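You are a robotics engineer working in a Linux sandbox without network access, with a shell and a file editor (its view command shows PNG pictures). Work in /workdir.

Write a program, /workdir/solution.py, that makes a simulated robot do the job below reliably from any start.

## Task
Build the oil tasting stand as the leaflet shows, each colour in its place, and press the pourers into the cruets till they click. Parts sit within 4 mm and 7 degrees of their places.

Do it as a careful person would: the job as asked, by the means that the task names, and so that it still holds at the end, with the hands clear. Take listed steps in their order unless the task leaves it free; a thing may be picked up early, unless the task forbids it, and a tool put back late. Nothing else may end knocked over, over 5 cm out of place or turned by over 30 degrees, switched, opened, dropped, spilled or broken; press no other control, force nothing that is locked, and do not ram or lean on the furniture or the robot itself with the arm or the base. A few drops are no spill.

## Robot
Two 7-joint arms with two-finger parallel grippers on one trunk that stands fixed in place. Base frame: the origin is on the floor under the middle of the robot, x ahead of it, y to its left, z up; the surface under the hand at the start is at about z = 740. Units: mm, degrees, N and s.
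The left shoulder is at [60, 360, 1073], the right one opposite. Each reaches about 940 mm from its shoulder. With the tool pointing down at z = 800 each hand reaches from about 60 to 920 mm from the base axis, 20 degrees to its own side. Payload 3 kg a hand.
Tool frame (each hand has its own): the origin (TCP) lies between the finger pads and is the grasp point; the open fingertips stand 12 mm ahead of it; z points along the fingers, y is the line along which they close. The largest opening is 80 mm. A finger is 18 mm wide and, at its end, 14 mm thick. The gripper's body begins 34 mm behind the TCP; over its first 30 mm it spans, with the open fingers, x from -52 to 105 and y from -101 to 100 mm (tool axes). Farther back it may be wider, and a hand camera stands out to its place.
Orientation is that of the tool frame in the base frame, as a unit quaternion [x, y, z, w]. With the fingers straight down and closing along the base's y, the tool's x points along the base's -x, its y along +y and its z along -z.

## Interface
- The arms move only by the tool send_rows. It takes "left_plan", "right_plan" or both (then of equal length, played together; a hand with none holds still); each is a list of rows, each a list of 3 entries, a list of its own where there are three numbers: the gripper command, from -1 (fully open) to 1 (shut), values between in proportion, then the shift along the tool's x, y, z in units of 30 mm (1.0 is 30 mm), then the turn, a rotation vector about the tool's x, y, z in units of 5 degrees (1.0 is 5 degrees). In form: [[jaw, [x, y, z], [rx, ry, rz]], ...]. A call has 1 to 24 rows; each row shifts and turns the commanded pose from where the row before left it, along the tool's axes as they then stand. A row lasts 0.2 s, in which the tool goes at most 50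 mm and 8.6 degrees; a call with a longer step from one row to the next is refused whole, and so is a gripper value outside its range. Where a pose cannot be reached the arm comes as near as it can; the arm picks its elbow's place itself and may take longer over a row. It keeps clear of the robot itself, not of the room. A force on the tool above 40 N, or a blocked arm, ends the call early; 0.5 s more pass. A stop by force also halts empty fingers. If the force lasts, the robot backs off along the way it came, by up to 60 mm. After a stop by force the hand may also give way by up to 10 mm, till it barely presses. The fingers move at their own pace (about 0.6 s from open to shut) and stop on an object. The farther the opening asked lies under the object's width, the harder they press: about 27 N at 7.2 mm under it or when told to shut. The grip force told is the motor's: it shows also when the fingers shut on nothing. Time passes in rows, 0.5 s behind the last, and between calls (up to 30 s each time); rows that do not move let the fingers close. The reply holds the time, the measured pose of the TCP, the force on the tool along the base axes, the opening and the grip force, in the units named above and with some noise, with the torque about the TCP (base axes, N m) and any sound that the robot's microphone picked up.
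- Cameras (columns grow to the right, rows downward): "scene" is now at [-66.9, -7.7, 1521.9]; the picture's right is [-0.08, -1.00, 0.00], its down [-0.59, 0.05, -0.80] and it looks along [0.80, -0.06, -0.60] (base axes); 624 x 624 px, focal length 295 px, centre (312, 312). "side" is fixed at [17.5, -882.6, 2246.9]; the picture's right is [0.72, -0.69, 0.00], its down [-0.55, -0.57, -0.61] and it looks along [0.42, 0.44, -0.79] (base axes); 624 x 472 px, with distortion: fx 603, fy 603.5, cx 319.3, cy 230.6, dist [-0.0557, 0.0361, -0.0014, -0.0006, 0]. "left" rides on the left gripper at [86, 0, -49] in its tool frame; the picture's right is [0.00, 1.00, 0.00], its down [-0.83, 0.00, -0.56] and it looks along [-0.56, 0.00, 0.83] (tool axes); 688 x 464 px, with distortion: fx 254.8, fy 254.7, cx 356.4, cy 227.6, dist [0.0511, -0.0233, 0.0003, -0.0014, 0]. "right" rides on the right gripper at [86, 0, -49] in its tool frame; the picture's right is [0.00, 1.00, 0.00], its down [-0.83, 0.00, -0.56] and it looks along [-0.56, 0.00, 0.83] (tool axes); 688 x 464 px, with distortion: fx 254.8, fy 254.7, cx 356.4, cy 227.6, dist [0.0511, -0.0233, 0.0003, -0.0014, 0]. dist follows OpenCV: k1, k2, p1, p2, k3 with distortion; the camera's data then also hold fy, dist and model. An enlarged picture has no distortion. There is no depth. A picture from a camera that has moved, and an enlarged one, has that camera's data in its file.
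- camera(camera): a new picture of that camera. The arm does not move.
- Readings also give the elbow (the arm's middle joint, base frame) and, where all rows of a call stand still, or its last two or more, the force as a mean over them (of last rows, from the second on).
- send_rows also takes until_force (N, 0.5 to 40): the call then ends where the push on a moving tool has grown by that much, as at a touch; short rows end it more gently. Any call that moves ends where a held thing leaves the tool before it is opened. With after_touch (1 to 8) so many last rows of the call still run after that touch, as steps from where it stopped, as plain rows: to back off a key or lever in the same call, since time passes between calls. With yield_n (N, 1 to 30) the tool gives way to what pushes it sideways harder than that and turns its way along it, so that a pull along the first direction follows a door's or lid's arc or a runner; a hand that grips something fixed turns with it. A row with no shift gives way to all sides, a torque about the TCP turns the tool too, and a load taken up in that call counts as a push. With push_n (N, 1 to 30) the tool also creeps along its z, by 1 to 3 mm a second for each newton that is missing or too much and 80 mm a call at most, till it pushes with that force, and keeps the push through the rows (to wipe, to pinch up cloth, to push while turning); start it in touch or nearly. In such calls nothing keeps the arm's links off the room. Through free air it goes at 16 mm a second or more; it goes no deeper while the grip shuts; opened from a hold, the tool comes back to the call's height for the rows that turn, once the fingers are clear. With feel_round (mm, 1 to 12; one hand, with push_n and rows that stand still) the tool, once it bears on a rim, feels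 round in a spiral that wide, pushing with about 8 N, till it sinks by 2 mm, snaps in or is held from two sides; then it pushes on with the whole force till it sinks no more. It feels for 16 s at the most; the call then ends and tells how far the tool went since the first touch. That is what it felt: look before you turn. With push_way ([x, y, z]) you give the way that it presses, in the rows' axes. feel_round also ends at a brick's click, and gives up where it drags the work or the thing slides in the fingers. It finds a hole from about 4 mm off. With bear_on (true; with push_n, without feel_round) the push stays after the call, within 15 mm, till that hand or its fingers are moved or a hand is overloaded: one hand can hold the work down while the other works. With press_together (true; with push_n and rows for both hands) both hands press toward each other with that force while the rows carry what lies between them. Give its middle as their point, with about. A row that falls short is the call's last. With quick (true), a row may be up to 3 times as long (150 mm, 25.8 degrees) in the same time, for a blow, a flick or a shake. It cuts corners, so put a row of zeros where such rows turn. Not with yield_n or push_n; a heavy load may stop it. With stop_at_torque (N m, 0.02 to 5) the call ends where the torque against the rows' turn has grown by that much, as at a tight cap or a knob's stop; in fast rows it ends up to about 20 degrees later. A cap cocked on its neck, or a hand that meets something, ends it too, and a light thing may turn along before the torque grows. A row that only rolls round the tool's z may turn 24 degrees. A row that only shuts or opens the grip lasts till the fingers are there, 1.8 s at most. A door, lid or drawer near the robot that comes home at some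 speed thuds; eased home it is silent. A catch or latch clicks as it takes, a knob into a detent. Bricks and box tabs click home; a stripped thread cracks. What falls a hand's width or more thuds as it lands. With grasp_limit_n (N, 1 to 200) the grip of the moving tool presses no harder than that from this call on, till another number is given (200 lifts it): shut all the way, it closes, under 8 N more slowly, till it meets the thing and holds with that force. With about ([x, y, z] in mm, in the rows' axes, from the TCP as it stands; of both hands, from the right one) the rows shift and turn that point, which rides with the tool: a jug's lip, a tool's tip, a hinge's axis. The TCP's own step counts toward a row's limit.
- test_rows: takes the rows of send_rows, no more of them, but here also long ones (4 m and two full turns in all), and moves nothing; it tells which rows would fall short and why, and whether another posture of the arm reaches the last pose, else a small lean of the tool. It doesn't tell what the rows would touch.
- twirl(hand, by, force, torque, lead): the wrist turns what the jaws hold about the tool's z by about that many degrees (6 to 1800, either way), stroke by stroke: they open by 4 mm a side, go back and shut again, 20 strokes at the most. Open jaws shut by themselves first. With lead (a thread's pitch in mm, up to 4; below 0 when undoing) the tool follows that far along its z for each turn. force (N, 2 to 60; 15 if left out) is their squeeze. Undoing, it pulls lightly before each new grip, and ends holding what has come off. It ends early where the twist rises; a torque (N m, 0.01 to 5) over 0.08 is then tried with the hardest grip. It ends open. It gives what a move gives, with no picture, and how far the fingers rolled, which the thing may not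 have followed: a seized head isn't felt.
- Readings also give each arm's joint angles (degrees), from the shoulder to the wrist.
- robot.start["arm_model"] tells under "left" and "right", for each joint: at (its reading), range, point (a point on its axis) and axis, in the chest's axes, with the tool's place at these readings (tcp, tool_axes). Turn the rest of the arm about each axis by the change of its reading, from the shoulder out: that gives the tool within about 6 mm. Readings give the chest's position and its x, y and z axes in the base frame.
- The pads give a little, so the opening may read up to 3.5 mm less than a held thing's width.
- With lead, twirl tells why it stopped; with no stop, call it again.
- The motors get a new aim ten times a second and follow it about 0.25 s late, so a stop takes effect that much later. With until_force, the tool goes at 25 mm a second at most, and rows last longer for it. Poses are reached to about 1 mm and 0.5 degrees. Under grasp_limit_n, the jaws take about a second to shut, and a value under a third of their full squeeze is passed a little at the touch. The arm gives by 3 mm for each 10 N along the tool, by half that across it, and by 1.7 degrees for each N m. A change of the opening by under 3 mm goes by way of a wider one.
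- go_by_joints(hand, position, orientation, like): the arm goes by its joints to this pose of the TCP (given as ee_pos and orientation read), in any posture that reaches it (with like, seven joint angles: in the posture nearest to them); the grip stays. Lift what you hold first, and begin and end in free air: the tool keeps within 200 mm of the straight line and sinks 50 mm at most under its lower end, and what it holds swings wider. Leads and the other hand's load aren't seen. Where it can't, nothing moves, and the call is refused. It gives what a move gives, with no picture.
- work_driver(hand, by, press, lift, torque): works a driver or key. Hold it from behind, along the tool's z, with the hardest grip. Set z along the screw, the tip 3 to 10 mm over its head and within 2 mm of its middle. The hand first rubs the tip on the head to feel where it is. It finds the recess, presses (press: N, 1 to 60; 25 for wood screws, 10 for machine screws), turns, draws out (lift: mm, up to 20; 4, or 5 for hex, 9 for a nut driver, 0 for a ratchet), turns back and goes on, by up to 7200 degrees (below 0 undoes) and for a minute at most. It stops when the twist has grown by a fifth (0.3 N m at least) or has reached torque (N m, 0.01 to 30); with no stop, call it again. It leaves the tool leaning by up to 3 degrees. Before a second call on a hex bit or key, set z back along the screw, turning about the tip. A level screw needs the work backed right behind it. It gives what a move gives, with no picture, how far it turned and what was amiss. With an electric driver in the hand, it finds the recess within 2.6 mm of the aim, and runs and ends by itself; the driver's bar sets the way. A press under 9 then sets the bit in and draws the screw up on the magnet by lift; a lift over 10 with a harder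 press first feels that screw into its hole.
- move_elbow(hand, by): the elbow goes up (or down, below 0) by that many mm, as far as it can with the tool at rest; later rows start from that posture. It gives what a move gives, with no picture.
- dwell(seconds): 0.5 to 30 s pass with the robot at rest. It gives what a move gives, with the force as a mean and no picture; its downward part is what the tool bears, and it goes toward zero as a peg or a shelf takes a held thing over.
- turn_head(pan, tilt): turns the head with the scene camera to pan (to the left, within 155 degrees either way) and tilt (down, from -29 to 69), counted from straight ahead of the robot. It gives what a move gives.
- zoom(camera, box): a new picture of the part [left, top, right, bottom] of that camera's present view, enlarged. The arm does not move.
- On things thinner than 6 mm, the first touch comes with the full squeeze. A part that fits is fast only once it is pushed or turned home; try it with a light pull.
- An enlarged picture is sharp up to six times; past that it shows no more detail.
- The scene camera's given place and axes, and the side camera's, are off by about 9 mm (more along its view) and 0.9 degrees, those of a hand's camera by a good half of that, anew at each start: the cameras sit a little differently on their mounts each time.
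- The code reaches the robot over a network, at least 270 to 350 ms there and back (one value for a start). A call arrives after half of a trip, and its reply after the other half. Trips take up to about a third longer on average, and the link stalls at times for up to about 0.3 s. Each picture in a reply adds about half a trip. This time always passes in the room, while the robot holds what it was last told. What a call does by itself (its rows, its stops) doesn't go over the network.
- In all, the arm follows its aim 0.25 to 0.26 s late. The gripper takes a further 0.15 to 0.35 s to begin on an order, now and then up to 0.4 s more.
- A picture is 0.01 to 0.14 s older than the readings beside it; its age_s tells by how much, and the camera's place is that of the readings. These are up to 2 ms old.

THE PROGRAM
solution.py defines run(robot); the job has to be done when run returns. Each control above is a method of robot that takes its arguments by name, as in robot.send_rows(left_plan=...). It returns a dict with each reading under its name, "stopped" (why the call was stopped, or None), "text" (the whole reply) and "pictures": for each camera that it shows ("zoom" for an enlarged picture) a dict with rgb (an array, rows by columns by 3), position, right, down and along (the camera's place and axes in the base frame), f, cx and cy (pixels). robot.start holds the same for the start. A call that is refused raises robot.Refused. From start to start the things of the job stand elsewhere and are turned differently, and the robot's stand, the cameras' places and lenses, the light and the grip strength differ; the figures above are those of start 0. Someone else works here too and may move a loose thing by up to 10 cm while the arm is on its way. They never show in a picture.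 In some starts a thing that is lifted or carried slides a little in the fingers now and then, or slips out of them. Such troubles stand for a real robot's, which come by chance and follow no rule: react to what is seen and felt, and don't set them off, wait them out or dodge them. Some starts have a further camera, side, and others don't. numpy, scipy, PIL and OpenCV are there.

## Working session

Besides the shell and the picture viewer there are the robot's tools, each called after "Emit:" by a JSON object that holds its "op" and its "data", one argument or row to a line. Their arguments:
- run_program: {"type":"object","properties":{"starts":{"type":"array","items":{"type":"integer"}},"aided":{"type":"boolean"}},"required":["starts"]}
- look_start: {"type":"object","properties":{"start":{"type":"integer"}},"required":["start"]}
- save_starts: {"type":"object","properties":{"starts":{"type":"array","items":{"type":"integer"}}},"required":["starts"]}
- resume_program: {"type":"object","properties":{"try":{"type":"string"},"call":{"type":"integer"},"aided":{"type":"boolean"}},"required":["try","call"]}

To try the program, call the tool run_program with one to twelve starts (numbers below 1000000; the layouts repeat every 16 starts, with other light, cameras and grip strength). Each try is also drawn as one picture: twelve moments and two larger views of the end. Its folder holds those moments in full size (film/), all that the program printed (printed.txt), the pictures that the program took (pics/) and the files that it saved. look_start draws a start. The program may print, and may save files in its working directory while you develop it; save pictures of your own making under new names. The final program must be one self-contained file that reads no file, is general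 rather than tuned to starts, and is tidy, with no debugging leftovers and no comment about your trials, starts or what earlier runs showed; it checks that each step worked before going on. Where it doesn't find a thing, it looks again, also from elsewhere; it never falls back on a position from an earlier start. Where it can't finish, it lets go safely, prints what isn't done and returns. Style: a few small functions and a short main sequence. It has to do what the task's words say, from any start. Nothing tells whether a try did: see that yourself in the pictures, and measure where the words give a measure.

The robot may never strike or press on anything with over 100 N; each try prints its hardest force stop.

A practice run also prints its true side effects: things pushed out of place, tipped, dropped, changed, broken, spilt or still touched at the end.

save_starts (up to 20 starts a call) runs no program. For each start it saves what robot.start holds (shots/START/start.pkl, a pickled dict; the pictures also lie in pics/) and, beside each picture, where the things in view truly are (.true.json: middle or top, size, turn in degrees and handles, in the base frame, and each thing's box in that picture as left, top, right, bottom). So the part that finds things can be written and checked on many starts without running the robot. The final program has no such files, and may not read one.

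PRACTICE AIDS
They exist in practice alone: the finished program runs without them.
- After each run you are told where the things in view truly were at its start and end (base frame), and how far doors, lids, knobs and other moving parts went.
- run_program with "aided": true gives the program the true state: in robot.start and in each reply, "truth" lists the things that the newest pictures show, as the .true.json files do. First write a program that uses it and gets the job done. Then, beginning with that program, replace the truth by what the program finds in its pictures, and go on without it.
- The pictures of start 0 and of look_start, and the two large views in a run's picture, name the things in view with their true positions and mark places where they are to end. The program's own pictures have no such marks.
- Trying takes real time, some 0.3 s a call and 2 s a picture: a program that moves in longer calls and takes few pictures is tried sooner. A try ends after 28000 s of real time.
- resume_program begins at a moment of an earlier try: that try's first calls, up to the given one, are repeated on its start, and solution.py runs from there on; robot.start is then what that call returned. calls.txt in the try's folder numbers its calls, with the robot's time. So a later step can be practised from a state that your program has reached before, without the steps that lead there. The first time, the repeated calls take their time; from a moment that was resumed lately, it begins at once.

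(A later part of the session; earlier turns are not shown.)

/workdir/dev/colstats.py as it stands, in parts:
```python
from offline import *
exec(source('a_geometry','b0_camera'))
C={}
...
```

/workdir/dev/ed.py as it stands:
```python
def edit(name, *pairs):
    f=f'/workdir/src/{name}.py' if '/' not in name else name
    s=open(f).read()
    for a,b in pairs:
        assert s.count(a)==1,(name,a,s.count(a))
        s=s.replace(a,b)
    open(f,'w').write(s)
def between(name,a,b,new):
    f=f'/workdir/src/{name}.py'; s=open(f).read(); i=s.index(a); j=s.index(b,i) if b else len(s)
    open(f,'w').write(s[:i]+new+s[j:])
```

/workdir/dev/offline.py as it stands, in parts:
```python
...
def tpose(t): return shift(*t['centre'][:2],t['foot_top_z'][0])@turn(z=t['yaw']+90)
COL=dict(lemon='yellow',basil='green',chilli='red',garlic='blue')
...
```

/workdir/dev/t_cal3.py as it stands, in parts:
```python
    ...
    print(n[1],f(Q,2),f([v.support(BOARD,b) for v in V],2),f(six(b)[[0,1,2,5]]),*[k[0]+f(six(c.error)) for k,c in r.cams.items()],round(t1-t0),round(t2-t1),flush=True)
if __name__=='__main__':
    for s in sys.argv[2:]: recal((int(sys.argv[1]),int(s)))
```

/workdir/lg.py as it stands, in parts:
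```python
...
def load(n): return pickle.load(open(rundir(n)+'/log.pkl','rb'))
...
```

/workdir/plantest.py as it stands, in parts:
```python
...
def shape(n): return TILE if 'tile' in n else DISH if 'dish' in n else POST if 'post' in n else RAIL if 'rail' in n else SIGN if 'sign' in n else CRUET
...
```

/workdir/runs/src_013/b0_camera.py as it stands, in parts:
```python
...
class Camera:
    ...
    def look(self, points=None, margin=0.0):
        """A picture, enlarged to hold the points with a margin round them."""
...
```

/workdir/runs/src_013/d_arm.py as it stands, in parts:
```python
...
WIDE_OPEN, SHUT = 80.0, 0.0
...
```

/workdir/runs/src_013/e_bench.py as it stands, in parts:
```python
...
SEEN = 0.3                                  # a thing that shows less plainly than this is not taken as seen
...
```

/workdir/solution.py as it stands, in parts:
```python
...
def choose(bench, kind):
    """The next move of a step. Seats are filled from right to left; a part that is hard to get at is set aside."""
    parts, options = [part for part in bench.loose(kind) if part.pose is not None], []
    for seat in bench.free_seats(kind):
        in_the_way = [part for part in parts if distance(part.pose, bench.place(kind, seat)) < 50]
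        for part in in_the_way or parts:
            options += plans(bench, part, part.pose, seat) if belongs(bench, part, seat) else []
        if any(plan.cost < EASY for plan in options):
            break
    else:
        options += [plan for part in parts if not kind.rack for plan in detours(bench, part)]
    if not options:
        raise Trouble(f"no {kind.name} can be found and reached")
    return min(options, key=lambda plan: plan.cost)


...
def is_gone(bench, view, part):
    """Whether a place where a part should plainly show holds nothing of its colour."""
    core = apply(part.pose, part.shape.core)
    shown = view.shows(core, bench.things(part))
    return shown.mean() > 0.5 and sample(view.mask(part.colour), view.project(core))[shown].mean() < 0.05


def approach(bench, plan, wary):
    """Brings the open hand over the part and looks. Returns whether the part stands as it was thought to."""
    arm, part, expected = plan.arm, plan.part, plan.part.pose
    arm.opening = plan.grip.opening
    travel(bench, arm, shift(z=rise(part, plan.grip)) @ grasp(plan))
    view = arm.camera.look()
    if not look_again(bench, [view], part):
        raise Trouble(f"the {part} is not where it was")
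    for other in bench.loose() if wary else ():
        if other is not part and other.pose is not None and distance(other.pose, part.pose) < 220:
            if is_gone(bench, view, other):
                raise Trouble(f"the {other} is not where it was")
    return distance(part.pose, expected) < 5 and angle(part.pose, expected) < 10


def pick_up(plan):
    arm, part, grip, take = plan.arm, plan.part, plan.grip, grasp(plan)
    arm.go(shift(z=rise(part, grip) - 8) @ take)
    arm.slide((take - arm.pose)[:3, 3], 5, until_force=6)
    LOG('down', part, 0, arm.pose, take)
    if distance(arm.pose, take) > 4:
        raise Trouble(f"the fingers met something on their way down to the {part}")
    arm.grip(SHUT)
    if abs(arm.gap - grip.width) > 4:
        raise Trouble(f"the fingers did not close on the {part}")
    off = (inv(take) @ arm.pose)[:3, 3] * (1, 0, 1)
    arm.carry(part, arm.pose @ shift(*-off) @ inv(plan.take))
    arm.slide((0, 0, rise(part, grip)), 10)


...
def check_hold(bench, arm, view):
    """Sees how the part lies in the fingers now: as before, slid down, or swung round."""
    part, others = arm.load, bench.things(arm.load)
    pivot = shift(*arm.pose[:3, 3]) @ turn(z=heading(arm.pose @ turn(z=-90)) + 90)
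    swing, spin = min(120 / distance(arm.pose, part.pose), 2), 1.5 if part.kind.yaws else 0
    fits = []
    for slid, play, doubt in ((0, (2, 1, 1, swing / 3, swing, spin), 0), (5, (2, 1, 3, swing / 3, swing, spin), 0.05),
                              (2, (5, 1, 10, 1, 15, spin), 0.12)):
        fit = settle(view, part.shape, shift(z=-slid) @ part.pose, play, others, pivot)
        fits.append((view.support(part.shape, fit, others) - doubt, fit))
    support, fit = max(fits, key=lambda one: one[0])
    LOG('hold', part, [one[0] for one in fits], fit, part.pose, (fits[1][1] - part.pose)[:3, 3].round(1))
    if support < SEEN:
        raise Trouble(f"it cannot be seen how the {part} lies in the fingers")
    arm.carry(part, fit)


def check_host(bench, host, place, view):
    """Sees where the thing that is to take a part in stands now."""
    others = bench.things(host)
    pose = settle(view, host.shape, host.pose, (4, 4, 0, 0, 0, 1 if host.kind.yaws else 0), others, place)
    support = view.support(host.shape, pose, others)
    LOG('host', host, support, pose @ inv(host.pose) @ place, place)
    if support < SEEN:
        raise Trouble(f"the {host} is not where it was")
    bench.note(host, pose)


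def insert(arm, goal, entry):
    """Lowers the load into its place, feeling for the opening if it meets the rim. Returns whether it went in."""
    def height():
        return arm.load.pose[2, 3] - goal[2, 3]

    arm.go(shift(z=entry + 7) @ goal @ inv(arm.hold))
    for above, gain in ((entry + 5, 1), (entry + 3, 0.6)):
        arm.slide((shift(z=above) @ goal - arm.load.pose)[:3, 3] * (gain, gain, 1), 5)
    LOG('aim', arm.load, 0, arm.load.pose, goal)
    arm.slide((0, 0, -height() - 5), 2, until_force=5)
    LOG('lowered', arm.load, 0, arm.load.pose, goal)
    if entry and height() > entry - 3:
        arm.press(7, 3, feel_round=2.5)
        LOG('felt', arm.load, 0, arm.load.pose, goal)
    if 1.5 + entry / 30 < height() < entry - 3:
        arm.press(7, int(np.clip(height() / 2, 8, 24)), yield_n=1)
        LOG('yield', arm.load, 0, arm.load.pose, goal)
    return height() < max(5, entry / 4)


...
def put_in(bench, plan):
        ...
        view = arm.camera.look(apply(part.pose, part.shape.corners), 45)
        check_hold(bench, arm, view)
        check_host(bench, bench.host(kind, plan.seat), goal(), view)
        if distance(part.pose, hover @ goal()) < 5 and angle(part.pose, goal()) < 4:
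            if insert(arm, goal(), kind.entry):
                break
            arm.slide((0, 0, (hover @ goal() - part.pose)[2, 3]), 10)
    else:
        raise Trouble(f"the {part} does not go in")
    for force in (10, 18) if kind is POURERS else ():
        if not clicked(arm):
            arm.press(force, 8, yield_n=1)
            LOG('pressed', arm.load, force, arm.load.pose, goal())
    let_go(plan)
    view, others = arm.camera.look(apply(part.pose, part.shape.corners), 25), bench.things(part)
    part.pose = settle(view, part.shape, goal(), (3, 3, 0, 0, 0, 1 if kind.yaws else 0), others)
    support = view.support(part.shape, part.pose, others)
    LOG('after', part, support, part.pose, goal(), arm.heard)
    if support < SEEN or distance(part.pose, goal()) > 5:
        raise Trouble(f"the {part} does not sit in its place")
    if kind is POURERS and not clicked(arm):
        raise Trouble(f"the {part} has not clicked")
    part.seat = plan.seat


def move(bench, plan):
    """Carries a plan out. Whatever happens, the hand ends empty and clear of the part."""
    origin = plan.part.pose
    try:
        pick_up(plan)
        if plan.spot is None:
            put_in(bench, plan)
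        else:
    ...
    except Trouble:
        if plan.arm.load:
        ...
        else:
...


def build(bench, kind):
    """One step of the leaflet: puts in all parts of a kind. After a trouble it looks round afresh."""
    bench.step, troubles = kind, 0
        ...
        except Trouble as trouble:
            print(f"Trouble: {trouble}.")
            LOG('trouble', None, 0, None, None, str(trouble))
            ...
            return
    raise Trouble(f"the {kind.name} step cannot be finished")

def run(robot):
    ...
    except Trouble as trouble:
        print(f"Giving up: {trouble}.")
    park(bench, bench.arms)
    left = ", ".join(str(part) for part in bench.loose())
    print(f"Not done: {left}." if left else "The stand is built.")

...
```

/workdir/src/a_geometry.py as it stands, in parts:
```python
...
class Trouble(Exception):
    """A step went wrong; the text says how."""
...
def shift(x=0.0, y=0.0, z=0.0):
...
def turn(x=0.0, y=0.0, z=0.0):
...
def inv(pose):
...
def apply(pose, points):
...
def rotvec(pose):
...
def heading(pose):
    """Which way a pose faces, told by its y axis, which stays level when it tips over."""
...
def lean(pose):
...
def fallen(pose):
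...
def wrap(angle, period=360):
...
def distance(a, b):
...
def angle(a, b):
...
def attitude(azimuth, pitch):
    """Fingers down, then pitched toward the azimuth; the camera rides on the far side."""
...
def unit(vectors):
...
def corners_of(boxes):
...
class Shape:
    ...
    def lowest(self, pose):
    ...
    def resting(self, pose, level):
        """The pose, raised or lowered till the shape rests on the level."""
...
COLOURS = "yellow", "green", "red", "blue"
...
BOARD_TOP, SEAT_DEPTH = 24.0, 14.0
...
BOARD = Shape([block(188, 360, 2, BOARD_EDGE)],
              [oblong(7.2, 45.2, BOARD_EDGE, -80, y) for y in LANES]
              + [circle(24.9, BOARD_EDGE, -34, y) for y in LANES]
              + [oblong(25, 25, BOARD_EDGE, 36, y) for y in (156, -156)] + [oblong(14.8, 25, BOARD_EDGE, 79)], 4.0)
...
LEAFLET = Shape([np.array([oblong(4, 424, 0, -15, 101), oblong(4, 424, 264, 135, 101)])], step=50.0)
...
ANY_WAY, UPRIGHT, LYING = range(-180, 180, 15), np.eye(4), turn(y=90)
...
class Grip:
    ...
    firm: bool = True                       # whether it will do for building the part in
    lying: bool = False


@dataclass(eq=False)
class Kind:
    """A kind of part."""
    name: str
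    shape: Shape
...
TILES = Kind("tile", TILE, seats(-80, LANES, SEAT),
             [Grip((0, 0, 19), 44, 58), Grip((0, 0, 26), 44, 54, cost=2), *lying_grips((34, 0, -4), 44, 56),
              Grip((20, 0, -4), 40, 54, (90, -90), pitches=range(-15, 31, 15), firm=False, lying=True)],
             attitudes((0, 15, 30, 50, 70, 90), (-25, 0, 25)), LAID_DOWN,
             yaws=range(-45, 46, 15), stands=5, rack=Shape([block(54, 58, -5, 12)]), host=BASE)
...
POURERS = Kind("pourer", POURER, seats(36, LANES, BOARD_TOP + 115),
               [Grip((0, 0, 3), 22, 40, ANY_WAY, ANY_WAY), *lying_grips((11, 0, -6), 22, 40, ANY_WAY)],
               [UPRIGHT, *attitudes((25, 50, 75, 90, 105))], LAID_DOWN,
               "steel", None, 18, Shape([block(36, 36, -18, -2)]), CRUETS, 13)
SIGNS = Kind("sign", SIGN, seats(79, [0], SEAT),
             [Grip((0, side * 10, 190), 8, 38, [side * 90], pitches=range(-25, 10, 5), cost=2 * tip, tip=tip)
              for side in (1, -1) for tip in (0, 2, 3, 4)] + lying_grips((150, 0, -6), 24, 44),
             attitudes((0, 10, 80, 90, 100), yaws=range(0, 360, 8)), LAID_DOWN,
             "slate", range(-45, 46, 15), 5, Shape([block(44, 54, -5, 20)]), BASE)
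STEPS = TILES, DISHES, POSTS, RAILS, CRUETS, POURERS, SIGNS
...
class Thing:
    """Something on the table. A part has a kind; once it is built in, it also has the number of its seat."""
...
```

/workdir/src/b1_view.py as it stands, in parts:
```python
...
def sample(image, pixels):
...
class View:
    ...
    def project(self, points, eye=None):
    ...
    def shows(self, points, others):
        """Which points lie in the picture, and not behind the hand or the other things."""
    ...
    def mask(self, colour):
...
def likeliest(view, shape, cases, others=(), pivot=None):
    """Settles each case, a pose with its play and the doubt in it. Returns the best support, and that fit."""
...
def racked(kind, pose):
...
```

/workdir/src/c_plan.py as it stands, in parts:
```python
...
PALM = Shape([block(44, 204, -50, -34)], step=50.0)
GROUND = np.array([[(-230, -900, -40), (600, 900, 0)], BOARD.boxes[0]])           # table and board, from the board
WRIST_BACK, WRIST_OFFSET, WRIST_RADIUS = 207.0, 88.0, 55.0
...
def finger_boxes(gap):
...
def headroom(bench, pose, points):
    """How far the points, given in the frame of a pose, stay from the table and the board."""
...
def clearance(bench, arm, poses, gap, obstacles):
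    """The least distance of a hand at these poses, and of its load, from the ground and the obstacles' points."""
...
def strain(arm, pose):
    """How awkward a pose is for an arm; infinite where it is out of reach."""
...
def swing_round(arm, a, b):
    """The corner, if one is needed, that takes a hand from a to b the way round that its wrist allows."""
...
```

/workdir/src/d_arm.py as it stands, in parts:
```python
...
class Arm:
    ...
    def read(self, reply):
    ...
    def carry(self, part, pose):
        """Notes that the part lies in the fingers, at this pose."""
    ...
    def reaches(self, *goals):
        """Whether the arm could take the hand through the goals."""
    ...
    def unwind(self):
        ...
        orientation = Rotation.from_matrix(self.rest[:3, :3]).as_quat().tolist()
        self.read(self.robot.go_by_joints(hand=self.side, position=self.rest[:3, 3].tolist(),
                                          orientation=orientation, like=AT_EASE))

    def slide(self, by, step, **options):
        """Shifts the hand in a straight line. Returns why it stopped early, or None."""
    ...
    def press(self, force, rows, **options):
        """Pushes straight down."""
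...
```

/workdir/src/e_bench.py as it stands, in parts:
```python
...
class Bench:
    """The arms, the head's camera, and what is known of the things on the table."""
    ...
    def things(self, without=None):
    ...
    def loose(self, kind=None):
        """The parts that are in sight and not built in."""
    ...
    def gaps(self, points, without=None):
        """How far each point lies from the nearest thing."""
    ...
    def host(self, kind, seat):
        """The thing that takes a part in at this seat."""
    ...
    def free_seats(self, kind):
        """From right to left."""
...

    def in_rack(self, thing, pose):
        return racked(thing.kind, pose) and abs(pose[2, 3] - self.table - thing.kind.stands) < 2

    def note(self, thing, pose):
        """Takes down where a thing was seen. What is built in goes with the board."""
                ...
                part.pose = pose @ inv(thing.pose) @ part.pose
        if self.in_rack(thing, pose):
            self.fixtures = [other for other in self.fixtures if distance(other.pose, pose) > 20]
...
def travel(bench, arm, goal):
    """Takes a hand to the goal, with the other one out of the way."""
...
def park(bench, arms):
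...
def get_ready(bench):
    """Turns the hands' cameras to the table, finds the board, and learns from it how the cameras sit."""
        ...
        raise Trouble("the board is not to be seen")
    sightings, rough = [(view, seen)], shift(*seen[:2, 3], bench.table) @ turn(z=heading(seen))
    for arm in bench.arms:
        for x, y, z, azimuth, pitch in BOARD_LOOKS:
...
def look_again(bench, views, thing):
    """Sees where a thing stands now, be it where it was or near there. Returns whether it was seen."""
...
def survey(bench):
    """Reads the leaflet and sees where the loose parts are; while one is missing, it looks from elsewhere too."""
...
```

```bash
cd /workdir; cat > src/f_job.py <<'EOF'


# ---------------------------------------------------------------- choosing a grasp

# Where a part is to go (a seat on the board, or else a spot to wait on), the hand's pose on it,
# and by how much it is turned about its axis on the way.
Plan = namedtuple("Plan", "cost part seat spot arm grip hand spin")
LET_GO = 8.0                                # the fingers open this much wider to let go
EASY, DETOUR = 9.0, 6.0                     # what an easy plan costs at most; what setting a part aside adds


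def way_off(part, pose, hand, frame=UPRIGHT):
    """The shift up the frame's z that takes the hand clear of a part at this pose."""
    top = ((apply(pose, part.shape.corners) - hand[:3, 3]) @ frame[:3, 2]).max()
    return frame[:3, 2] * (top + (54 if fallen(pose) else 32))


def taking(part, pose, grip, hand):
    """The hand's pose on a part at this pose, and the shift by which it comes and goes."""
    take = pose @ turn(y=-grip.tip) @ hand
    return take, way_off(part, pose, take, pose @ grip.frame)


def putting(part, pose, hand):
    """The same for putting it there."""
    return pose @ hand, np.maximum(way_off(part, pose, pose @ hand), (0, 0, part.kind.entry + 10))


def neighbours(bench, part, pose):
    """The points of other things that may be in the hand's way at a part."""
    own_rack = part.kind.rack if bench.is_ready(part, pose) else None
    points = np.concatenate([apply(thing.pose, thing.shape.skin) for thing in bench.things(part)
                             if thing.shape is not own_rack])
    near = np.linalg.norm(points[:, :2] - pose[:2, 3], axis=1) < 380
    return points[near & (points[:, 2] > min(part.shape.lowest(pose), bench.table + BOARD_TOP) + 1)]


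def awkwardness(bench, arm, pose, off, opening, obstacles):
    """How much is against the hand coming to a pose in a straight line, from this far off."""
    cost = max(strain(arm, pose), strain(arm, shift(*off) @ pose))
    if cost == np.inf or headroom(bench, pose, corners_of(finger_boxes(opening))) < -5:
        return np.inf
    room = clearance(bench, arm, [shift(*off * t) @ pose for t in np.linspace(0, 1, 4)], opening, obstacles)
    return cost + max(12 - room, 0) ** 2 / 16 if room > 2 else np.inf


def plans(bench, part, start, seat=None, spot=None):
    """The ways to take a part from the start and put it in a seat, or down on a spot."""
    goal = bench.place(part.kind, seat) if spot is None else spot
    here, there = neighbours(bench, part, start), neighbours(bench, part, goal)
    grips = [grip for grip in part.kind.grips if lean(start @ grip.frame) < 50 and (grip.firm or seat is None)]
    for arm, grip in itertools.product(bench.arms, grips):
        spins = (0,) if fallen(goal) else grip.spins
        for pitch in grip.pitches:
            takes = [(awkwardness(bench, arm, *taking(part, start, grip, hand), grip.opening, here), hand)
                     for hand in grip.hands(pitch)]
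            takes = sorted((take for take in takes if take[0] < np.inf), key=lambda take: take[0])
            for (cost, hand), spin in itertools.product(takes[:1] if len(spins) > 1 else takes, spins):
                cost += awkwardness(bench, arm, *putting(part, goal @ turn(z=spin), hand), grip.width + LET_GO, there)
                cost += grip.cost + abs(pitch - np.mean(grip.pitches)) / 20 + DETOUR * (seat is None)
                if cost < np.inf:
                    yield Plan(cost, part, seat, spot, arm, grip, hand, spin)


def target(bench, plan):
    return (bench.place(plan.part.kind, plan.seat) if plan.spot is None else plan.spot) @ turn(z=plan.spin)


def own_seats(bench, part):
    return [seat for seat in bench.free_seats(part.kind) if part.colour == (part.kind.colour or bench.colours[seat])]


def vacant_racks(bench, part):
    return [rack.pose for rack in bench.fixtures if rack.shape is part.kind.rack
            and all(distance(rack.pose, other.pose) > 20 for other in bench.loose(part.kind))]


def free_spots(bench, part):
    """Poses on clear places of the table in which a part could wait, the nearest first."""
    shape, (x, y) = part.shape, part.pose[:2, 3]
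    places = itertools.product(np.arange(570, max(x, 720), 35), y + np.arange(-280, 281, 35))
    rests = [rest for rest in part.kind.rests if lean(rest) < lean(part.pose) + 45]
    for place, rest in itertools.product(sorted(places, key=lambda at: np.hypot(at[0] - x, at[1] - y)), rests):
        spot = shape.resting(shift(*place - apply(rest, shape.middle)[:2]) @ rest, bench.table)
        skin = apply(spot, shape.skin[::5])
        if skin[:, 0].min() > 535 and abs(place[1]) < max(abs(y) + 1, 400) and bench.gaps(skin, part).min() > 16:
            yield spot


def detours(bench, part):
    """The ways to set a part aside, on the nearest spot from which it is easy to go on."""
    def onward(spot):
        goals = [(seat, None) for seat in own_seats(bench, part)] + [(None, rack) for rack in racks if fallen(spot)]
        return (plan.cost for goal in goals for plan in plans(bench, part, spot, *goal))

    racks = vacant_racks(bench, part)
    spots = racks + list(itertools.islice(free_spots(bench, part), 300 if fallen(part.pose) else 45))
    for most, spot in itertools.product((EASY - 3, 20) if fallen(part.pose) else (EASY - 3,), spots):
        ways = list(plans(bench, part, part.pose, spot=spot)) if any(cost < most for cost in onward(spot)) else []
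        if ways:
            return ways
    return []


def options(bench, kind, parts):
    """The next moves for some parts. Seats are filled from right to left; a part that is hard to get at is set aside."""
    found = []
    for seat in bench.free_seats(kind):
        found += [plan for part in parts if seat in own_seats(bench, part)
                  for plan in plans(bench, part, part.pose, seat)]
        if any(plan.cost < EASY or fallen(plan.part.pose) for plan in found):
            return found
    return found + [plan for part in parts for plan in detours(bench, part)]


def in_reach(bench, plan):
    take, off = taking(plan.part, plan.part.pose, plan.grip, plan.hand)
    put, up = putting(plan.part, target(bench, plan), plan.hand)
    return plan.arm.reaches(shift(*off) @ take, take, shift(*off) @ take, shift(*up) @ put, put)


def choose(bench, kind):
    """The next move of a step; a part that has gone astray comes first."""
    astray = [part for part in bench.loose(kind) if not bench.is_ready(part, part.pose)]
    found = sorted(options(bench, kind, astray) or options(bench, kind, bench.loose(kind)), key=lambda plan: plan.cost)
    if not found:
        raise Trouble(f"no {kind.name} can be found and reached")
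    return next((plan for plan in found[:12] if in_reach(bench, plan)), found[0])


# ---------------------------------------------------------------- taking a part

def is_gone(bench, view, part):
    """Whether a place where a part should plainly show holds nothing of its colour."""
    core = apply(part.pose, part.shape.core)
    shown = view.shows(core, bench.things(part))
    return shown.mean() > 0.5 and sample(view.mask(part.colour), view.project(core))[shown].mean() < 0.05


def approach(bench, plan, wary):
    """Brings the open hand over the part and looks. Returns whether the plan still holds."""
    arm, part, expected = plan.arm, plan.part, plan.part.pose
    take, off = taking(part, part.pose, plan.grip, plan.hand)
    arm.opening = plan.grip.opening
    travel(bench, arm, shift(*off) @ take)
    view = arm.camera.look()
    if not look_again(bench, [view], part):
        raise Trouble(f"the {part} is not where it was")
    for other in bench.loose() if wary else ():
        if other is not part and distance(other.pose, part.pose) < 220 and is_gone(bench, view, other):
            raise Trouble(f"the {other} is not where it was")
    return distance(part.pose, expected) < 5 and angle(part.pose, expected) < 10


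def pick_up(plan):
    arm, part = plan.arm, plan.part
    take, off = taking(part, part.pose, plan.grip, plan.hand)
    arm.go(shift(*off - 8 * unit(off)) @ take)
    arm.slide((take - arm.pose)[:3, 3], 5, until_force=6)
    LOG('down', part, 0, arm.pose, take)
    if distance(arm.pose, take) > (8 if fallen(part.pose) else 4):
        raise Trouble(f"the fingers met something on their way down to the {part}")
    arm.grip(SHUT)
    if abs(arm.gap - plan.grip.width) > 4:
        raise Trouble(f"the fingers did not close on the {part}")
    short = (inv(take) @ arm.pose)[:3, 3] * (1, 0, 1)
    arm.carry(part, arm.pose @ shift(*-short) @ inv(plan.hand))
    arm.slide(off, 10)


# ---------------------------------------------------------------- putting it in

def check_hold(bench, arm, view):
    """Sees how the part lies in the fingers now: as before, slid down, or swung round."""
    part, pivot = arm.load, shift(*arm.pose[:3, 3]) @ turn(z=heading(arm.pose))
    swing, spin = min(120 / distance(arm.pose, part.pose), 2), 1.5 if part.kind.yaws else 0
    cases = [(part.pose, (2, 1, 1, swing / 3, swing, spin), 0),
             (shift(z=-5) @ part.pose, (2, 1, 3, swing / 3, swing, spin), 0.05),
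             (shift(z=-2) @ part.pose, (5, 1, 10, 1, 15, spin), 0.12)]
    support, pose = likeliest(view, part.shape, cases, bench.things(part), pivot)
    LOG('hold', part, [support], pose, part.pose)
    if support < SEEN:
        raise Trouble(f"it cannot be seen how the {part} lies in the fingers")
    arm.carry(part, pose)


def check_host(bench, host, place, view):
    """Sees where the thing that is to take a part in stands now."""
    play = np.array((1, 1, 0, 0, 0, 0.25 if host.kind.yaws else 0))
    cases = [(host.pose, 2 * play, 0), (host.pose, 5 * play, 0.06)]
    support, pose = likeliest(view, host.shape, cases, bench.things(host), place)
    LOG('host', host, support, pose @ inv(host.pose) @ place, place)
    if support < SEEN:
        raise Trouble(f"the {host} is not where it was")
    bench.note(host, pose)


def insert(arm, goal, entry, feel=2.5):
    """Lowers the load into its place, feeling for the opening if it meets the rim. Returns whether it went in."""
    def height():
        return arm.load.pose[2, 3] - goal[2, 3]

    arm.go(shift(z=entry + 7) @ goal @ inv(arm.hold))
    for above, gain in ((entry + 5, 1), (entry + 3, 0.6)):
        arm.slide((shift(z=above) @ goal - arm.load.pose)[:3, 3] * (gain, gain, 1), 5)
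    LOG('aim', arm.load, 0, arm.load.pose, goal)
    arm.slide((0, 0, -height() - 5), 2, until_force=5)
    LOG('lowered', arm.load, 0, arm.load.pose, goal)
    if entry and height() > entry / 2:
        arm.press(7, 3, feel_round=feel)
        LOG('felt', arm.load, 0, arm.load.pose, goal)
    if 1.5 + entry / 30 < height() < entry - 3:
        arm.press(7, int(np.clip(height() / 2, 8, 24)), yield_n=1)
        LOG('yield', arm.load, 0, arm.load.pose, goal)
    return height() < max(5, entry / 4)


def clicked(arm):
    return arm.heard.rfind("snap") > arm.heard.rfind("pop")


def let_go(plan):
    arm = plan.arm
    arm.grip(max(arm.gap, plan.grip.width) + LET_GO)
    arm.slide(way_off(plan.part, arm.pose @ inv(plan.hand), arm.pose), 15)


def set_down(bench, plan, spot):
    """Puts the load down on a spot or, where there is no way there, straight down."""
    arm, part, rack = plan.arm, plan.part, plan.part.kind.rack
    entry = rack.height - part.shape.lowest(UPRIGHT) if rack and bench.is_ready(part, spot) else 0
    try:
        travel(bench, arm, shift(z=entry + 20) @ spot @ inv(arm.hold))
        with contextlib.suppress(Trouble):
            check_hold(bench, arm, arm.camera.look(apply(part.pose, part.shape.corners), 45))
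        insert(arm, spot, entry)
        part.pose = spot
    except Trouble:
        if arm.load:
            arm.slide((0, 0, bench.table - part.shape.lowest(part.pose)), 3, until_force=4)
        raise
    finally:
        let_go(plan)


def lower_in(bench, plan):
    """Holds the load over its seat, looks, and lowers it in; after a miss it looks again and feels more widely."""
    arm, part, kind = plan.arm, plan.part, plan.part.kind
    hover, feel = shift(z=kind.entry + 12), 2.5
    for _ in range(7):
        travel(bench, arm, hover @ target(bench, plan) @ inv(arm.hold))
        view = arm.camera.look(apply(part.pose, part.shape.corners), 45)
        check_hold(bench, arm, view)
        check_host(bench, bench.host(kind, plan.seat), target(bench, plan), view)
        goal = target(bench, plan)
        if distance(part.pose, hover @ goal) < 5 and angle(part.pose, goal) < 4:
            if insert(arm, goal, kind.entry, feel):
                return
            arm.slide((0, 0, (hover @ goal - part.pose)[2, 3]), 10)
            feel = 5
    raise Trouble(f"the {part} does not go in")


def put_in(bench, plan):
    """Builds the load in, lets go, and checks that it sits in its place."""
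    arm, part, kind = plan.arm, plan.part, plan.part.kind
    arm.heard = ""
    lower_in(bench, plan)
    goal = target(bench, plan)
    for force in (10, 18) if kind is POURERS else ():
        if not clicked(arm):
            arm.press(force, 8, yield_n=1)
            LOG('pressed', arm.load, force, arm.load.pose, goal)
    let_go(plan)
    view = arm.camera.look(apply(part.pose, part.shape.corners), 25)
    support, part.pose = likeliest(view, part.shape, [(goal, (3, 3, 0, 0, 0, 1 if kind.yaws else 0), 0)],
                                   bench.things(part))
    LOG('after', part, support, part.pose, goal, arm.heard)
    if support < SEEN or distance(part.pose, goal) > 5:
        raise Trouble(f"the {part} does not sit in its place")
    if kind is POURERS and not clicked(arm):
        raise Trouble(f"the {part} has not clicked")
    part.seat = plan.seat


def move(bench, plan):
    """Carries a plan out. Whatever happens, the hand ends empty and clear of the part."""
    origin = plan.part.pose
    try:
        pick_up(plan)
        if plan.spot is None:
            put_in(bench, plan)
        else:
            set_down(bench, plan, target(bench, plan))
    except Trouble:
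        if plan.arm.load:
            set_down(bench, plan, origin)
        else:
            let_go(plan)
        raise


def build(bench, kind):
    """One step of the leaflet: puts in all parts of a kind. After a trouble it looks round afresh."""
    bench.step, troubles = kind, 0
    for _ in range(len(kind.seats) + 20):
        try:
            plan = choose(bench, kind)
            LOG('plan', plan.part, plan.cost, plan.part.pose, plan.spot, plan.arm.side, kind.grips.index(plan.grip), rotvec(plan.hand @ turn(x=180)).round(), plan.spin)
            if approach(bench, plan, wary=troubles < 2):
                move(bench, plan)
        except Trouble as trouble:
            print(f"Trouble: {trouble}.")
            LOG('trouble', None, 0, None, None, str(trouble))
            troubles += 1
            if troubles > 5:
                break
            survey(bench)
            if not bench.loose(kind):
                break
        if not bench.free_seats(kind):
            return
    raise Trouble(f"the {kind.name} step cannot be finished")


def run(robot):
    bench = Bench(robot)
    try:
        get_ready(bench)
        survey(bench)
        for kind in STEPS:
            build(bench, kind)
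    except (Trouble, robot.Refused) as trouble:
        print(f"Giving up: {trouble}.")
    try:
        park(bench, bench.arms)
    except (Trouble, robot.Refused) as trouble:
        print(f"The hands stay where they are: {trouble}.")
    left = ", ".join(str(part) for part in bench.parts if part.seat is None)
    print(f"Not done: {left}." if left else "The stand is built.")
EOF
cd dev && python3 - <<'EOF'
from ed import *
edit('a_geometry',
('''    lying: bool = False

''','''    frame: np.ndarray = None                # from the part's frame to the one that the rest is given in

    def hands(self, pitch):
        """The hand's poses on the part."""
        tips = 12 * np.cos(np.radians(pitch)) + 9 * abs(np.sin(np.radians(pitch)))
        return [self.frame @ shift(*self.at) @ shift(z=tips) @ attitude(azimuth, pitch) for azimuth in self.azimuths]

'''))
s=open('/workdir/src/a_geometry.py').read()
s=s.replace("    frame: np.ndarray = None                # from the part's frame to the one that the rest is given in\n","""    lying: bool = False

    @property
    def frame(self):
        \"\"\"The frame, on the part, that the grip is given in.\"\"\"
        return inv(LYING) if self.lying else UPRIGHT
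""")
open('/workdir/src/a_geometry.py','w').write(s)
edit('c_plan',("GROUND = np.array([[(-230, -900, -40), (600, 900, 0)], BOARD.boxes[0]])           # table and board, from the board",
"GROUND = np.array([[(-230, -900, -40), (600, 900, 2)], [(-95, -181, 0), (95, 181, 26)]], float)     # table, board"))
edit('d_arm',('''        self.read(self.robot.go_by_joints(hand=self.side, position=self.rest[:3, 3].tolist(),
                                          orientation=orientation, like=AT_EASE))
''','''        with contextlib.suppress(self.robot.Refused):
            self.read(self.robot.go_by_joints(hand=self.side, position=self.rest[:3, 3].tolist(),
                                              orientation=orientation, like=AT_EASE))
        self.go(*swing_round(self, self.pose, self.rest), self.rest)
'''))
edit('e_bench',('''    def in_rack(self, thing, pose):
        return racked(thing.kind, pose) and abs(pose[2, 3] - self.table - thing.kind.stands) < 2
''','''    def is_ready(self, thing, pose):
        """Whether a thing at this pose stands as it was laid out."""
        return not fallen(pose) and abs(pose[2, 3] - self.table - thing.kind.stands) < 2
'''),("        if self.in_rack(thing, pose):","        if thing.kind.rack and self.is_ready(thing, pose):"),
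('''    sightings, rough = [(view, seen)], shift(*seen[:2, 3], bench.table) @ turn(z=heading(seen))
''','''    sightings = [(view, seen)]
    bench.board.pose = rough = shift(*seen[:2, 3], bench.table) @ turn(z=heading(seen))
'''))
EOF
cd /workdir; cat > dev/t_plan.py <<'EOF'
"""Kinematic dry run of the planner on true layouts."""
from offline import *
import json
def LOG(*a): pass
def layout(s):
    seen={}
    for f in glob.glob(f'/workdir/shots/{s}/pics/*.true.json'):
        j=json.load(open(f)); j=j if isinstance(j,list) else j.get('things',j)
        for t in j: seen[(t['name'],tuple(np.round(t['centre'][:2])))]=t
    return list(seen.values())
def fake(s):
    st=pickle.load(open(f'/workdir/shots/{s}/start.pkl','rb'))
    class R:
        start=st
        def turn_head(**k): pass
        def camera(**k): return st
        def test_rows(**k): return dict(text='')
    b=Bench(R); b.set_aside=[]; b.colours=COLOURS; b.board.pose=shift(720,-50,740); T=layout(s)
    b.fixtures.append(Thing(LEAFLET,shift(975,-100,740)))
    for k,p in enumerate(b.parts):
        if p.kind is POURERS: pose=shift(610+56.67*(k%4),190,758)
        elif p.kind is TILES: pose=shift(640+50*((k+s)%4),-465,745)
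        else: t=next(t for t in T if t['name'].endswith(p.kind.name) and COL.get(t['name'].split()[0],p.colour)==p.colour and not t.get('used')); t['used']=1; pose=tpose(t)
        b.note(p,pose if p.kind.yaws else shift(*pose[:3,3]))
    for a in b.arms:
        a.pose=a.rest; a.corners=0; a.joints=AT_EASE
        def go(*g,a=a):
            a.corners=max(a.corners,len(g)); a.top=max(p[2,3] for p in g); a.pose=g[-1]
        a.go=go
    return b
def act(b,kind,always=False):
    p=choose(b,kind); a=p.arm; a.corners=0; was=p.part.pose
    a.opening=a.gap=p.grip.opening; take,off=taking(p.part,p.part.pose,p.grip,p.hand)
    travel(b,a,shift(*off)@take); a.opening=0; a.gap=p.grip.width; a.carry(p.part,a.pose@inv(p.hand))
    goal=target(b,p); b.set_aside+=[p.part]*(p.seat is None); travel(b,a,shift(z=kind.entry+10 if p.spot is None else 35)@goal@p.hand); a.load=None
    p.part.pose,p.part.seat=goal,p.seat; a.pose=shift(*way_off(p.part,goal,goal@p.hand))@goal@p.hand; a.opening=a.gap=p.grip.width+8
    if always or p.cost>9+9*(kind is SIGNS) or p.seat is None or a.corners>3:
        return f" [{p.seat}{a.side[0]}{was[:2,3].round()}{np.r_[p.spot[:2,3],heading(p.spot),lean(p.spot)].round() if p.seat is None else ''} c{p.cost:.0f} az{wrap(heading(take)+180):.0f}>{wrap(heading(goal@p.hand)+180):.0f} p{180-lean(take):.0f}>{180-lean(goal@p.hand):.0f} g{kind.grips.index(p.grip)}{' SIDE' if a.corners>3 else ''} z{a.top:.0f}]"
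    return ''
def dry(b,always=False):
    out=''
    for kind in STEPS:
        out+=f' {kind.name[:3]}:'
        while b.loose(kind):
            assert len(b.set_aside)<5
            try: out+=act(b,kind,always)
            except Trouble as e:
                out+=f' TROUBLE {e} {[(str(q),q.pose[:2,3].round()) for q in b.loose(kind)]}'
                for q,i in zip(b.loose(kind),b.free_seats(kind)): q.pose,q.seat=b.place(kind,i),i
                for a in b.arms: a.pose=a.rest; a.load=None
    return out
if __name__=='__main__':
    for s in map(int,sys.argv[1:]):
        t0=time.time(); o=dry(fake(s),len(sys.argv)==2); print(s,round(time.time()-t0),o,flush=True)
EOF
export OMP_NUM_THREADS=1 OPENBLAS_NUM_THREADS=1; time python3 dev/t_plan.py 0
```

```text
0 30  til: [3r[ 790. -465.] c1 az0>0 p30>30 g0 z828] [2r[ 740. -465.] c5 az0>0 p30>30 g1 z855] [1r[ 690. -465.] c5 az0>0 p25>25 g1 z855] [0r[ 640. -465.] c5 az0>0 p30>30 g1 z855] dis: [3r[ 609. -314.] c0 az0>0 p25>25 g0 z841] [2r[ 766. -381.] c3 az-30>30 p20>20 g0 z921] [1r[ 572. -210.] c3 az0>30 p20>20 g0 z841] [0r[ 695. -300.] c3 az0>30 p20>20 g0 z841] pos: [1r[ 883. -281.] c1 az-28>0 p40>40 g0 z856] [Nonel[848. 141.][780. 246. -20.   0.] c9 az22>10 p25>25 g1 z936] [0l[780. 246.] c2 az-20>0 p15>15 g0 z890] rai: [0r[883. -76.] c6 az-2>0 p30>30 g1 z873] cru: [3l[766. 386.] c1 az15>-30 p35>35 g0 z965] [2l[836. 407.] c0 az15>-30 p25>25 g0 z985] [1l[668. 295.] c0 az0>-15 p25>25 g0 z965] [0l[827. 255.] c0 az0>-15 p25>25 g0 z965] pou: [3r[610. 190.] c2 az30>0 p25>25 g0 z934] [2l[667. 190.] c2 az0>-30 p25>25 g0 z934] [1l[723. 190.] c3 az-15>-30 p25>25 g0 z934] [0l[780. 190.] c4 az45>-15 p5>5 g0 z934] sig: [0r[ 865. -385.] c16 az-90>-90 p20>20 g6 z1058]
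real	0m30.742s
user	0m30.581s
sys	0m0.059s
```

```bash
cd /workdir; export OMP_NUM_THREADS=1 OPENBLAS_NUM_THREADS=1; (python3 dev/t_plan.py 1 2 3 4 5 6 7 > v/p1.txt 2>&1 &); python3 dev/t_plan.py 8 9 10 11 12 13 14 15 > v/p2.txt 2>&1; sleep 5; cat v/p1.txt v/p2.txt | cut -c1-600; python3 dev/notes.py "
for n in [(13,s) for s in (200,201,130,129)]+[(12,s) for s in (100,101,102,103,105,106,107)]:
    print(n[1]%16,[(e['name'][:9],round(e['value']),e['more'][0][0],e['more'][1]) for e in notes(n) if e['tag']=='plan' and 'rail' in e['name']][:1])
"
```

```text
1 30  til: dis: pos: [Nonel[850. 166.][780. 236.  -0.   0.] c11 az47>60 p40>40 g1 z896] rai: cru: pou: sig:
2 41  til: dis: [Noner[ 801. -382.][ 780. -347.   -0.    0.] c9 az15>-15 p50>50 g0 z841] pos: rai: cru: pou: sig:
3 25  til: dis: pos: rai: cru: pou: sig:
4 23  til: dis: pos: rai: cru: pou: sig:
5 29  til: dis: [0r[ 797. -299.] c2 az0>30 p20>20 g0 SIDE z841] pos: [Nonel[830. 179.][710. 249.  20.   0.] c11 az44>50 p40>40 g1 z956] rai: cru: pou: sig:
6 25  til: dis: pos: rai: cru: pou: sig:
7 29  til: dis: pos: [Noner[ 826. -346.][ 815. -346.   -0.    0.] c12 az-66>-30 p55>55 g1 z857] rai: cru: pou: sig:
8 34  til: dis: pos: [Noner[ 904. -286.][ 885. -251.   -0.    0.] c15 az-30>-60 p55>55 g1 z876] [Nonel[849. 195.][780. 335.  -0.   0.] c15 az-5>-15 p15>15 g1 z956] rai: cru: pou: sig:
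9 31  til: dis: [Noner[ 810. -374.][ 780. -374.   -0.    0.] c9 az-15>-30 p55>55 g0 z841] pos: rai: cru: pou: sig:
10 25  til: dis: pos: rai: cru: pou: sig:
11 27  til: dis: pos: rai: cru: pou: sig:
12 28  til: dis: [2r[ 789. -357.] c4 az-60>30 p25>25 g0 SIDE z841] pos: [1r[ 902. -252.] c9 az-52>-90 p50>50 g0 z856] rai: cru: pou: sig:
13 29  til: dis: pos: [Noner[ 890. -282.][ 885. -282.  -20.    0.] c10 az-21>-35 p50>50 g1 z876] rai: cru: pou: sig:
14 25  til: dis: pos: rai: cru: pou: sig:
15 27  til: dis: pos: rai: cru: pou: sig:
8 [('oak rail', 7, 'r', (0, -68, 2))]
9 [('oak rail', 5, 'r', (0, 0, 2))]
2 [('oak rail', 5, 'r', (0, 0, 2))]
1 [('oak rail', 7, 'r', (0, -68, 2))]
4 [('oak rail', 3, 'r', (0, 0, 2))]
5 [('oak rail', 3, 'r', (0, 0, 2))]
6 [('oak rail', 5, 'r', (0, 0, 2))]
7 [('oak rail', 5, 'r', (0, 0, 2))]
9 [('oak rail', 5, 'r', (0, 0, 2))]
10 [('oak rail', 5, 'r', (0, 0, 2))]
11 [('oak rail', 8, 'r', (0, -68, 2))]
```

```bash
cd /workdir; cat > dev/t_fall.py <<'EOF'
"""Dry run of the recovery of fallen parts."""
from t_plan import *
name=sys.argv[1]; rng=np.random.default_rng(int(sys.argv[3]) if len(sys.argv)>3 else 0)
kind=next(k for k in STEPS if k.name==name)
for trial in range(int(sys.argv[2])):
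    s=int(rng.integers(16)); b=fake(s); b.step=kind
    for k in STEPS:
        n=len(k.seats) if k is not kind else int(rng.integers(len(k.seats)))
        for seat in b.free_seats(k)[:n]:
            q=next(q for q in b.loose(k) if seat in own_seats(b,q)); q.pose,q.seat=b.place(k,seat),seat
        if k is kind: break
    seat=b.free_seats(kind)[0]; q=next(q for q in b.loose(kind) if seat in own_seats(b,q)); a,g=q.pose[:2,3],b.place(kind,seat)[:2,3]
    while True:
        xy=a+(g-a)*rng.uniform()**1.5+rng.normal(0,25,2); rest=turn(z=rng.uniform(-180,180))@LYING
        on=abs(xy[0]-720)<94 and abs(xy[1]+50)<180
        pose=q.shape.resting(shift(*xy-apply(rest,q.shape.middle)[:2])@rest,740+24*on)
        if b.gaps(apply(pose,q.shape.skin),q).min()>0.5: break
    q.pose=pose; t0=time.time(); out=f'L{s} seat{seat} at{xy.round()} h{heading(pose):.0f} {"board" if on else "table"}:'
    try:
        for i in range(6):
            before=q.pose; r=act(b,kind,True); out+=r if q.pose is not before else ' (other)'
            if q.seat is not None: break
    except Trouble as e: out+=f' TROUBLE {e}'
    print('OK ' if q.seat is not None else 'BAD',round(time.time()-t0),out,flush=True)
EOF
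export OMP_NUM_THREADS=1 OPENBLAS_NUM_THREADS=1; (timeout 500 python3 dev/t_fall.py tile 14 > v/p1.txt 2>&1 &); timeout 500 python3 dev/t_fall.py post 14 > v/p2.txt 2>&1; sleep 20; cat v/p1.txt v/p2.txt | cut -c1-330
```

```text
OK  0 L13 seat1 at[685. -50.] h16 board: [1r[666. -55.] c8 az16>0 p20>70 g2 z848]
OK  28 L8 seat0 at[ 666. -383.] h-135 table: [Noner[ 680. -370.][ 695. -370. -180.   90.] c9 az-45>-90 p0>0 g4 z800] [0r[ 695. -370.] c13 az-180>0 p20>70 g2 SIDE z860]
OK  0 L0 seat1 at[ 687. -229.] h179 board: [1r[ 706. -229.] c14 az179>0 p20>70 g2 SIDE z848]
OK  0 L12 seat0 at[ 646. -197.] h-40 board: [0r[ 630. -184.] c4 az-40>0 p20>70 g2 z848]
OK  8 L14 seat3 at[ 665. -264.] h-5 table: [Noner[ 645. -263.][ 587. -183. -150.   90.] c25 az-95>120 p15>15 g4 SIDE z808] [3r[ 587. -183.] c9 az-150>0 p25>65 g2 SIDE z820]
OK  0 L11 seat0 at[692. -30.] h-64 board: [0r[683. -12.] c6 az-64>0 p20>70 g2 z848]
BAD 77 L11 seat1 at[ 647. -385.] h-98 table: (other) TROUBLE no tile can be found and reached
OK  7 L11 seat1 at[ 657. -359.] h-161 table: [Noner[ 676. -353.][ 550. -353.   -0.   90.] c18 az109>-90 p0>0 g4 SIDE z806] [1r[ 550. -353.] c6 az0>0 p20>70 g2 z840]
OK  0 L9 seat2 at[ 747. -222.] h-49 board: [2r[ 734. -207.] c10 az-49>0 p20>70 g2 z848]
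OK  7 L10 seat3 at[ 682. -284.] h164 table: [Noner[ 701. -289.][ 655. -324.   -0.   90.] c20 az164>0 p15>15 g3 SIDE z808] [3r[ 655. -324.] c11 az0>0 p20>70 g2 z820]
OK  0 L3 seat2 at[ 646. -227.] h76 board: [2l[ 641. -246.] c10 az76>0 p20>70 g2 z848]
OK  6 L13 seat0 at[806.  80.] h16 board: [Nonel[765.  69.][ 606.  -15. -150.   90.] c23 az16>-150 p15>15 g3 SIDE z842] [0r[606. -15.] c8 az-150>0 p30>60 g2 SIDE z858]
OK  2 L8 seat0 at[796. -55.] h-168 board: [Noner[837. -46.][ 780. -291.   20.    0.] c19 az-168>20 p15>75 g3 SIDE z905] [0r[ 780. -291.] c2 az20>0 p40>40 g0 z911]
OK  1 L12 seat0 at[749. 101.] h68 board: [Nonel[733.  62.][570.  62.  -0.   0.] c34 az-112>-180 p30>60 g3 SIDE z865] [0l[570.  62.] c1 az0>0 p25>25 g0 SIDE z871]
BAD 35 L11 seat1 at[861. 185.] h-68 table: (other) TROUBLE no post can be found and reached
OK  9 L6 seat1 at[783. -93.] h26 board: [Noner[ 745. -111.][ 787. -286. -180.   90.] c13 az26>-180 p15>15 g3 SIDE z895] [1r[ 787. -286.] c15 az-180>0 p25>65 g2 SIDE z838]
OK  1 L4 seat1 at[ 769. -100.] h-159 board: [Noner[808. -85.][ 780. -260.   20.    0.] c21 az-159>20 p15>75 g3 SIDE z845] [1r[ 780. -260.] c1 az20>0 p30>30 g0 z856]
BAD 28 L10 seat1 at[850. 181.] h-97 table: (other) TROUBLE no post can be found and reached
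OK  6 L12 seat1 at[ 777. -170.] h-1 board: [Noner[ 735. -169.][ 606. -288. -150.   90.] c10 az-1>-150 p0>0 g3 SIDE z842] [1r[ 606. -288.] c6 az-150>0 p30>60 g2 SIDE z838]
OK  1 L6 seat0 at[769. -33.] h76 board: [Nonel[759. -74.][570. -74.  -0.   0.] c13 az76>0 p20>70 g2 z865] [0l[570. -74.] c1 az0>0 p25>25 g0 z871]
BAD 22 L14 seat0 at[ 784. -270.] h155 table: TROUBLE no post can be found and reached
BAD 37 L11 seat1 at[736. -45.] h79 board: (other) TROUBLE no post can be found and reached
OK  2 L4 seat1 at[810. -69.] h-156 board: [Noner[848. -52.][ 780. -262.   20.    0.] c20 az-156>20 p20>70 g2 SIDE z845] [1r[ 780. -262.] c1 az20>0 p25>25 g0 z856]
OK  9 L7 seat0 at[ 846. -309.] h168 table: [Noner[ 887. -318.][ 815. -318.   20.    0.] c15 az168>20 p20>70 g2 SIDE z938] [0r[ 815. -318.] c3 az20>0 p55>55 g0 z890]
OK  6 L2 seat0 at[750.   6.] h-31 board: [Noner[714.  28.][ 606.   49. -150.   90.] c16 az-31>-150 p0>0 g3 z842] [0r[606.  49.] c9 az-150>0 p30>60 g2 SIDE z858]
```

```bash
cd /workdir; export OMP_NUM_THREADS=1 OPENBLAS_NUM_THREADS=1; (timeout 400 python3 dev/t_fall.py cruet 12 > v/p1.txt 2>&1 &); python3 dev/t_slips.py 9 | cut -c1-150; timeout 400 python3 dev/t_fall.py pourer 12 > v/p2.txt 2>&1; sleep 30; cat v/p1.txt v/p2.txt | cut -c1-330
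```

```text
(10, 17) 57 stopped in row 24 (rig None
     55 154.4 1 [790.3, -465.8, 784.3] 43.7 24.2
     56 156.8 5 [791.6, -465.6, 816.1] 43.5 23.8
     57 165.0 24 [639.6, -84.6, 813.8] 0.0 18.7
(12, 100) 249 stopped in row 5 (left None
     248 535.2 1 [747.5, 285.1, 852.2] 23.5 34.2
     249 537.5 5 [748.2, 285.3, 884.8] 0.0 24.3
(12, 103) 104 stopped in row 8 (righ None
     102 272.1 1 [566.2, -369.1, 772.0] 46.5 21.3
     103 273.7 4 [566.4, -369.1, 801.5] 46.5 20.4
     104 276.1 18 [601.8, -308.3, 841.6] 0.2 14.7
(13, 129) 158 stopped in row 4 (righ None
     157 354.8 1 [725.2, -288.4, 770.4] 46.6 30.0
     158 357.1 4 [726.1, -289.2, 800.7] 0.0 20.2
(13, 130) 235 stopped in row 15 (rig None
     233 507.3 1 [885.2, -80.1, 769.5] 21.5 20.1
     234 509.1 4 [885.3, -79.4, 793.7] 21.5 20.2
     235 513.1 15 [756.9, -52.3, 863.4] 0.0 15.7
(13, 135) 76 stopped in row 9 (righ None
     74 198.2 1 [640.7, -464.9, 786.0] 43.3 28.1
     75 200.1 5 [640.5, -463.5, 817.9] 42.8 26.7
     76 202.9 24 [640.8, -362.1, 856.8] 0.1 21.7
BAD 35 L13 seat1 at[779.  41.] h16 board: (other) TROUBLE no cruet can be found and reached
BAD 62 L8 seat0 at[795.  52.] h-168 board: TROUBLE no cruet can be found and reached
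BAD 60 L12 seat1 at[809. 260.] h-72 table: (other) TROUBLE no cruet can be found and reached
BAD 78 L7 seat2 at[949. 357.] h53 table: (other) (other) TROUBLE no cruet can be found and reached
BAD 44 L4 seat1 at[788.  70.] h26 board: (other) TROUBLE no cruet can be found and reached
OK  22 L4 seat2 at[736. 283.] h62 table: (other) [2l[709. 233.] c1 az62>-15 p25>65 g1 z1017]
BAD 76 L14 seat3 at[ 777. -115.] h-0 board: (other) (other) (other) TROUBLE no cruet can be found and reached
OK  0 L0 seat2 at[865. 369.] h168 table: [2l[921. 358.] c5 az168>-15 p25>65 g1 SIDE z957]

OK  0 L15 seat2 at[ 649. -197.] h-152 board: [2r[ 667. -188.] c13 az-152>0 p25>65 g2 SIDE z848]
BAD 285 L4 seat1 at[672. -85.] h165 board: (other) TROUBLE no tile can be found and reached
```

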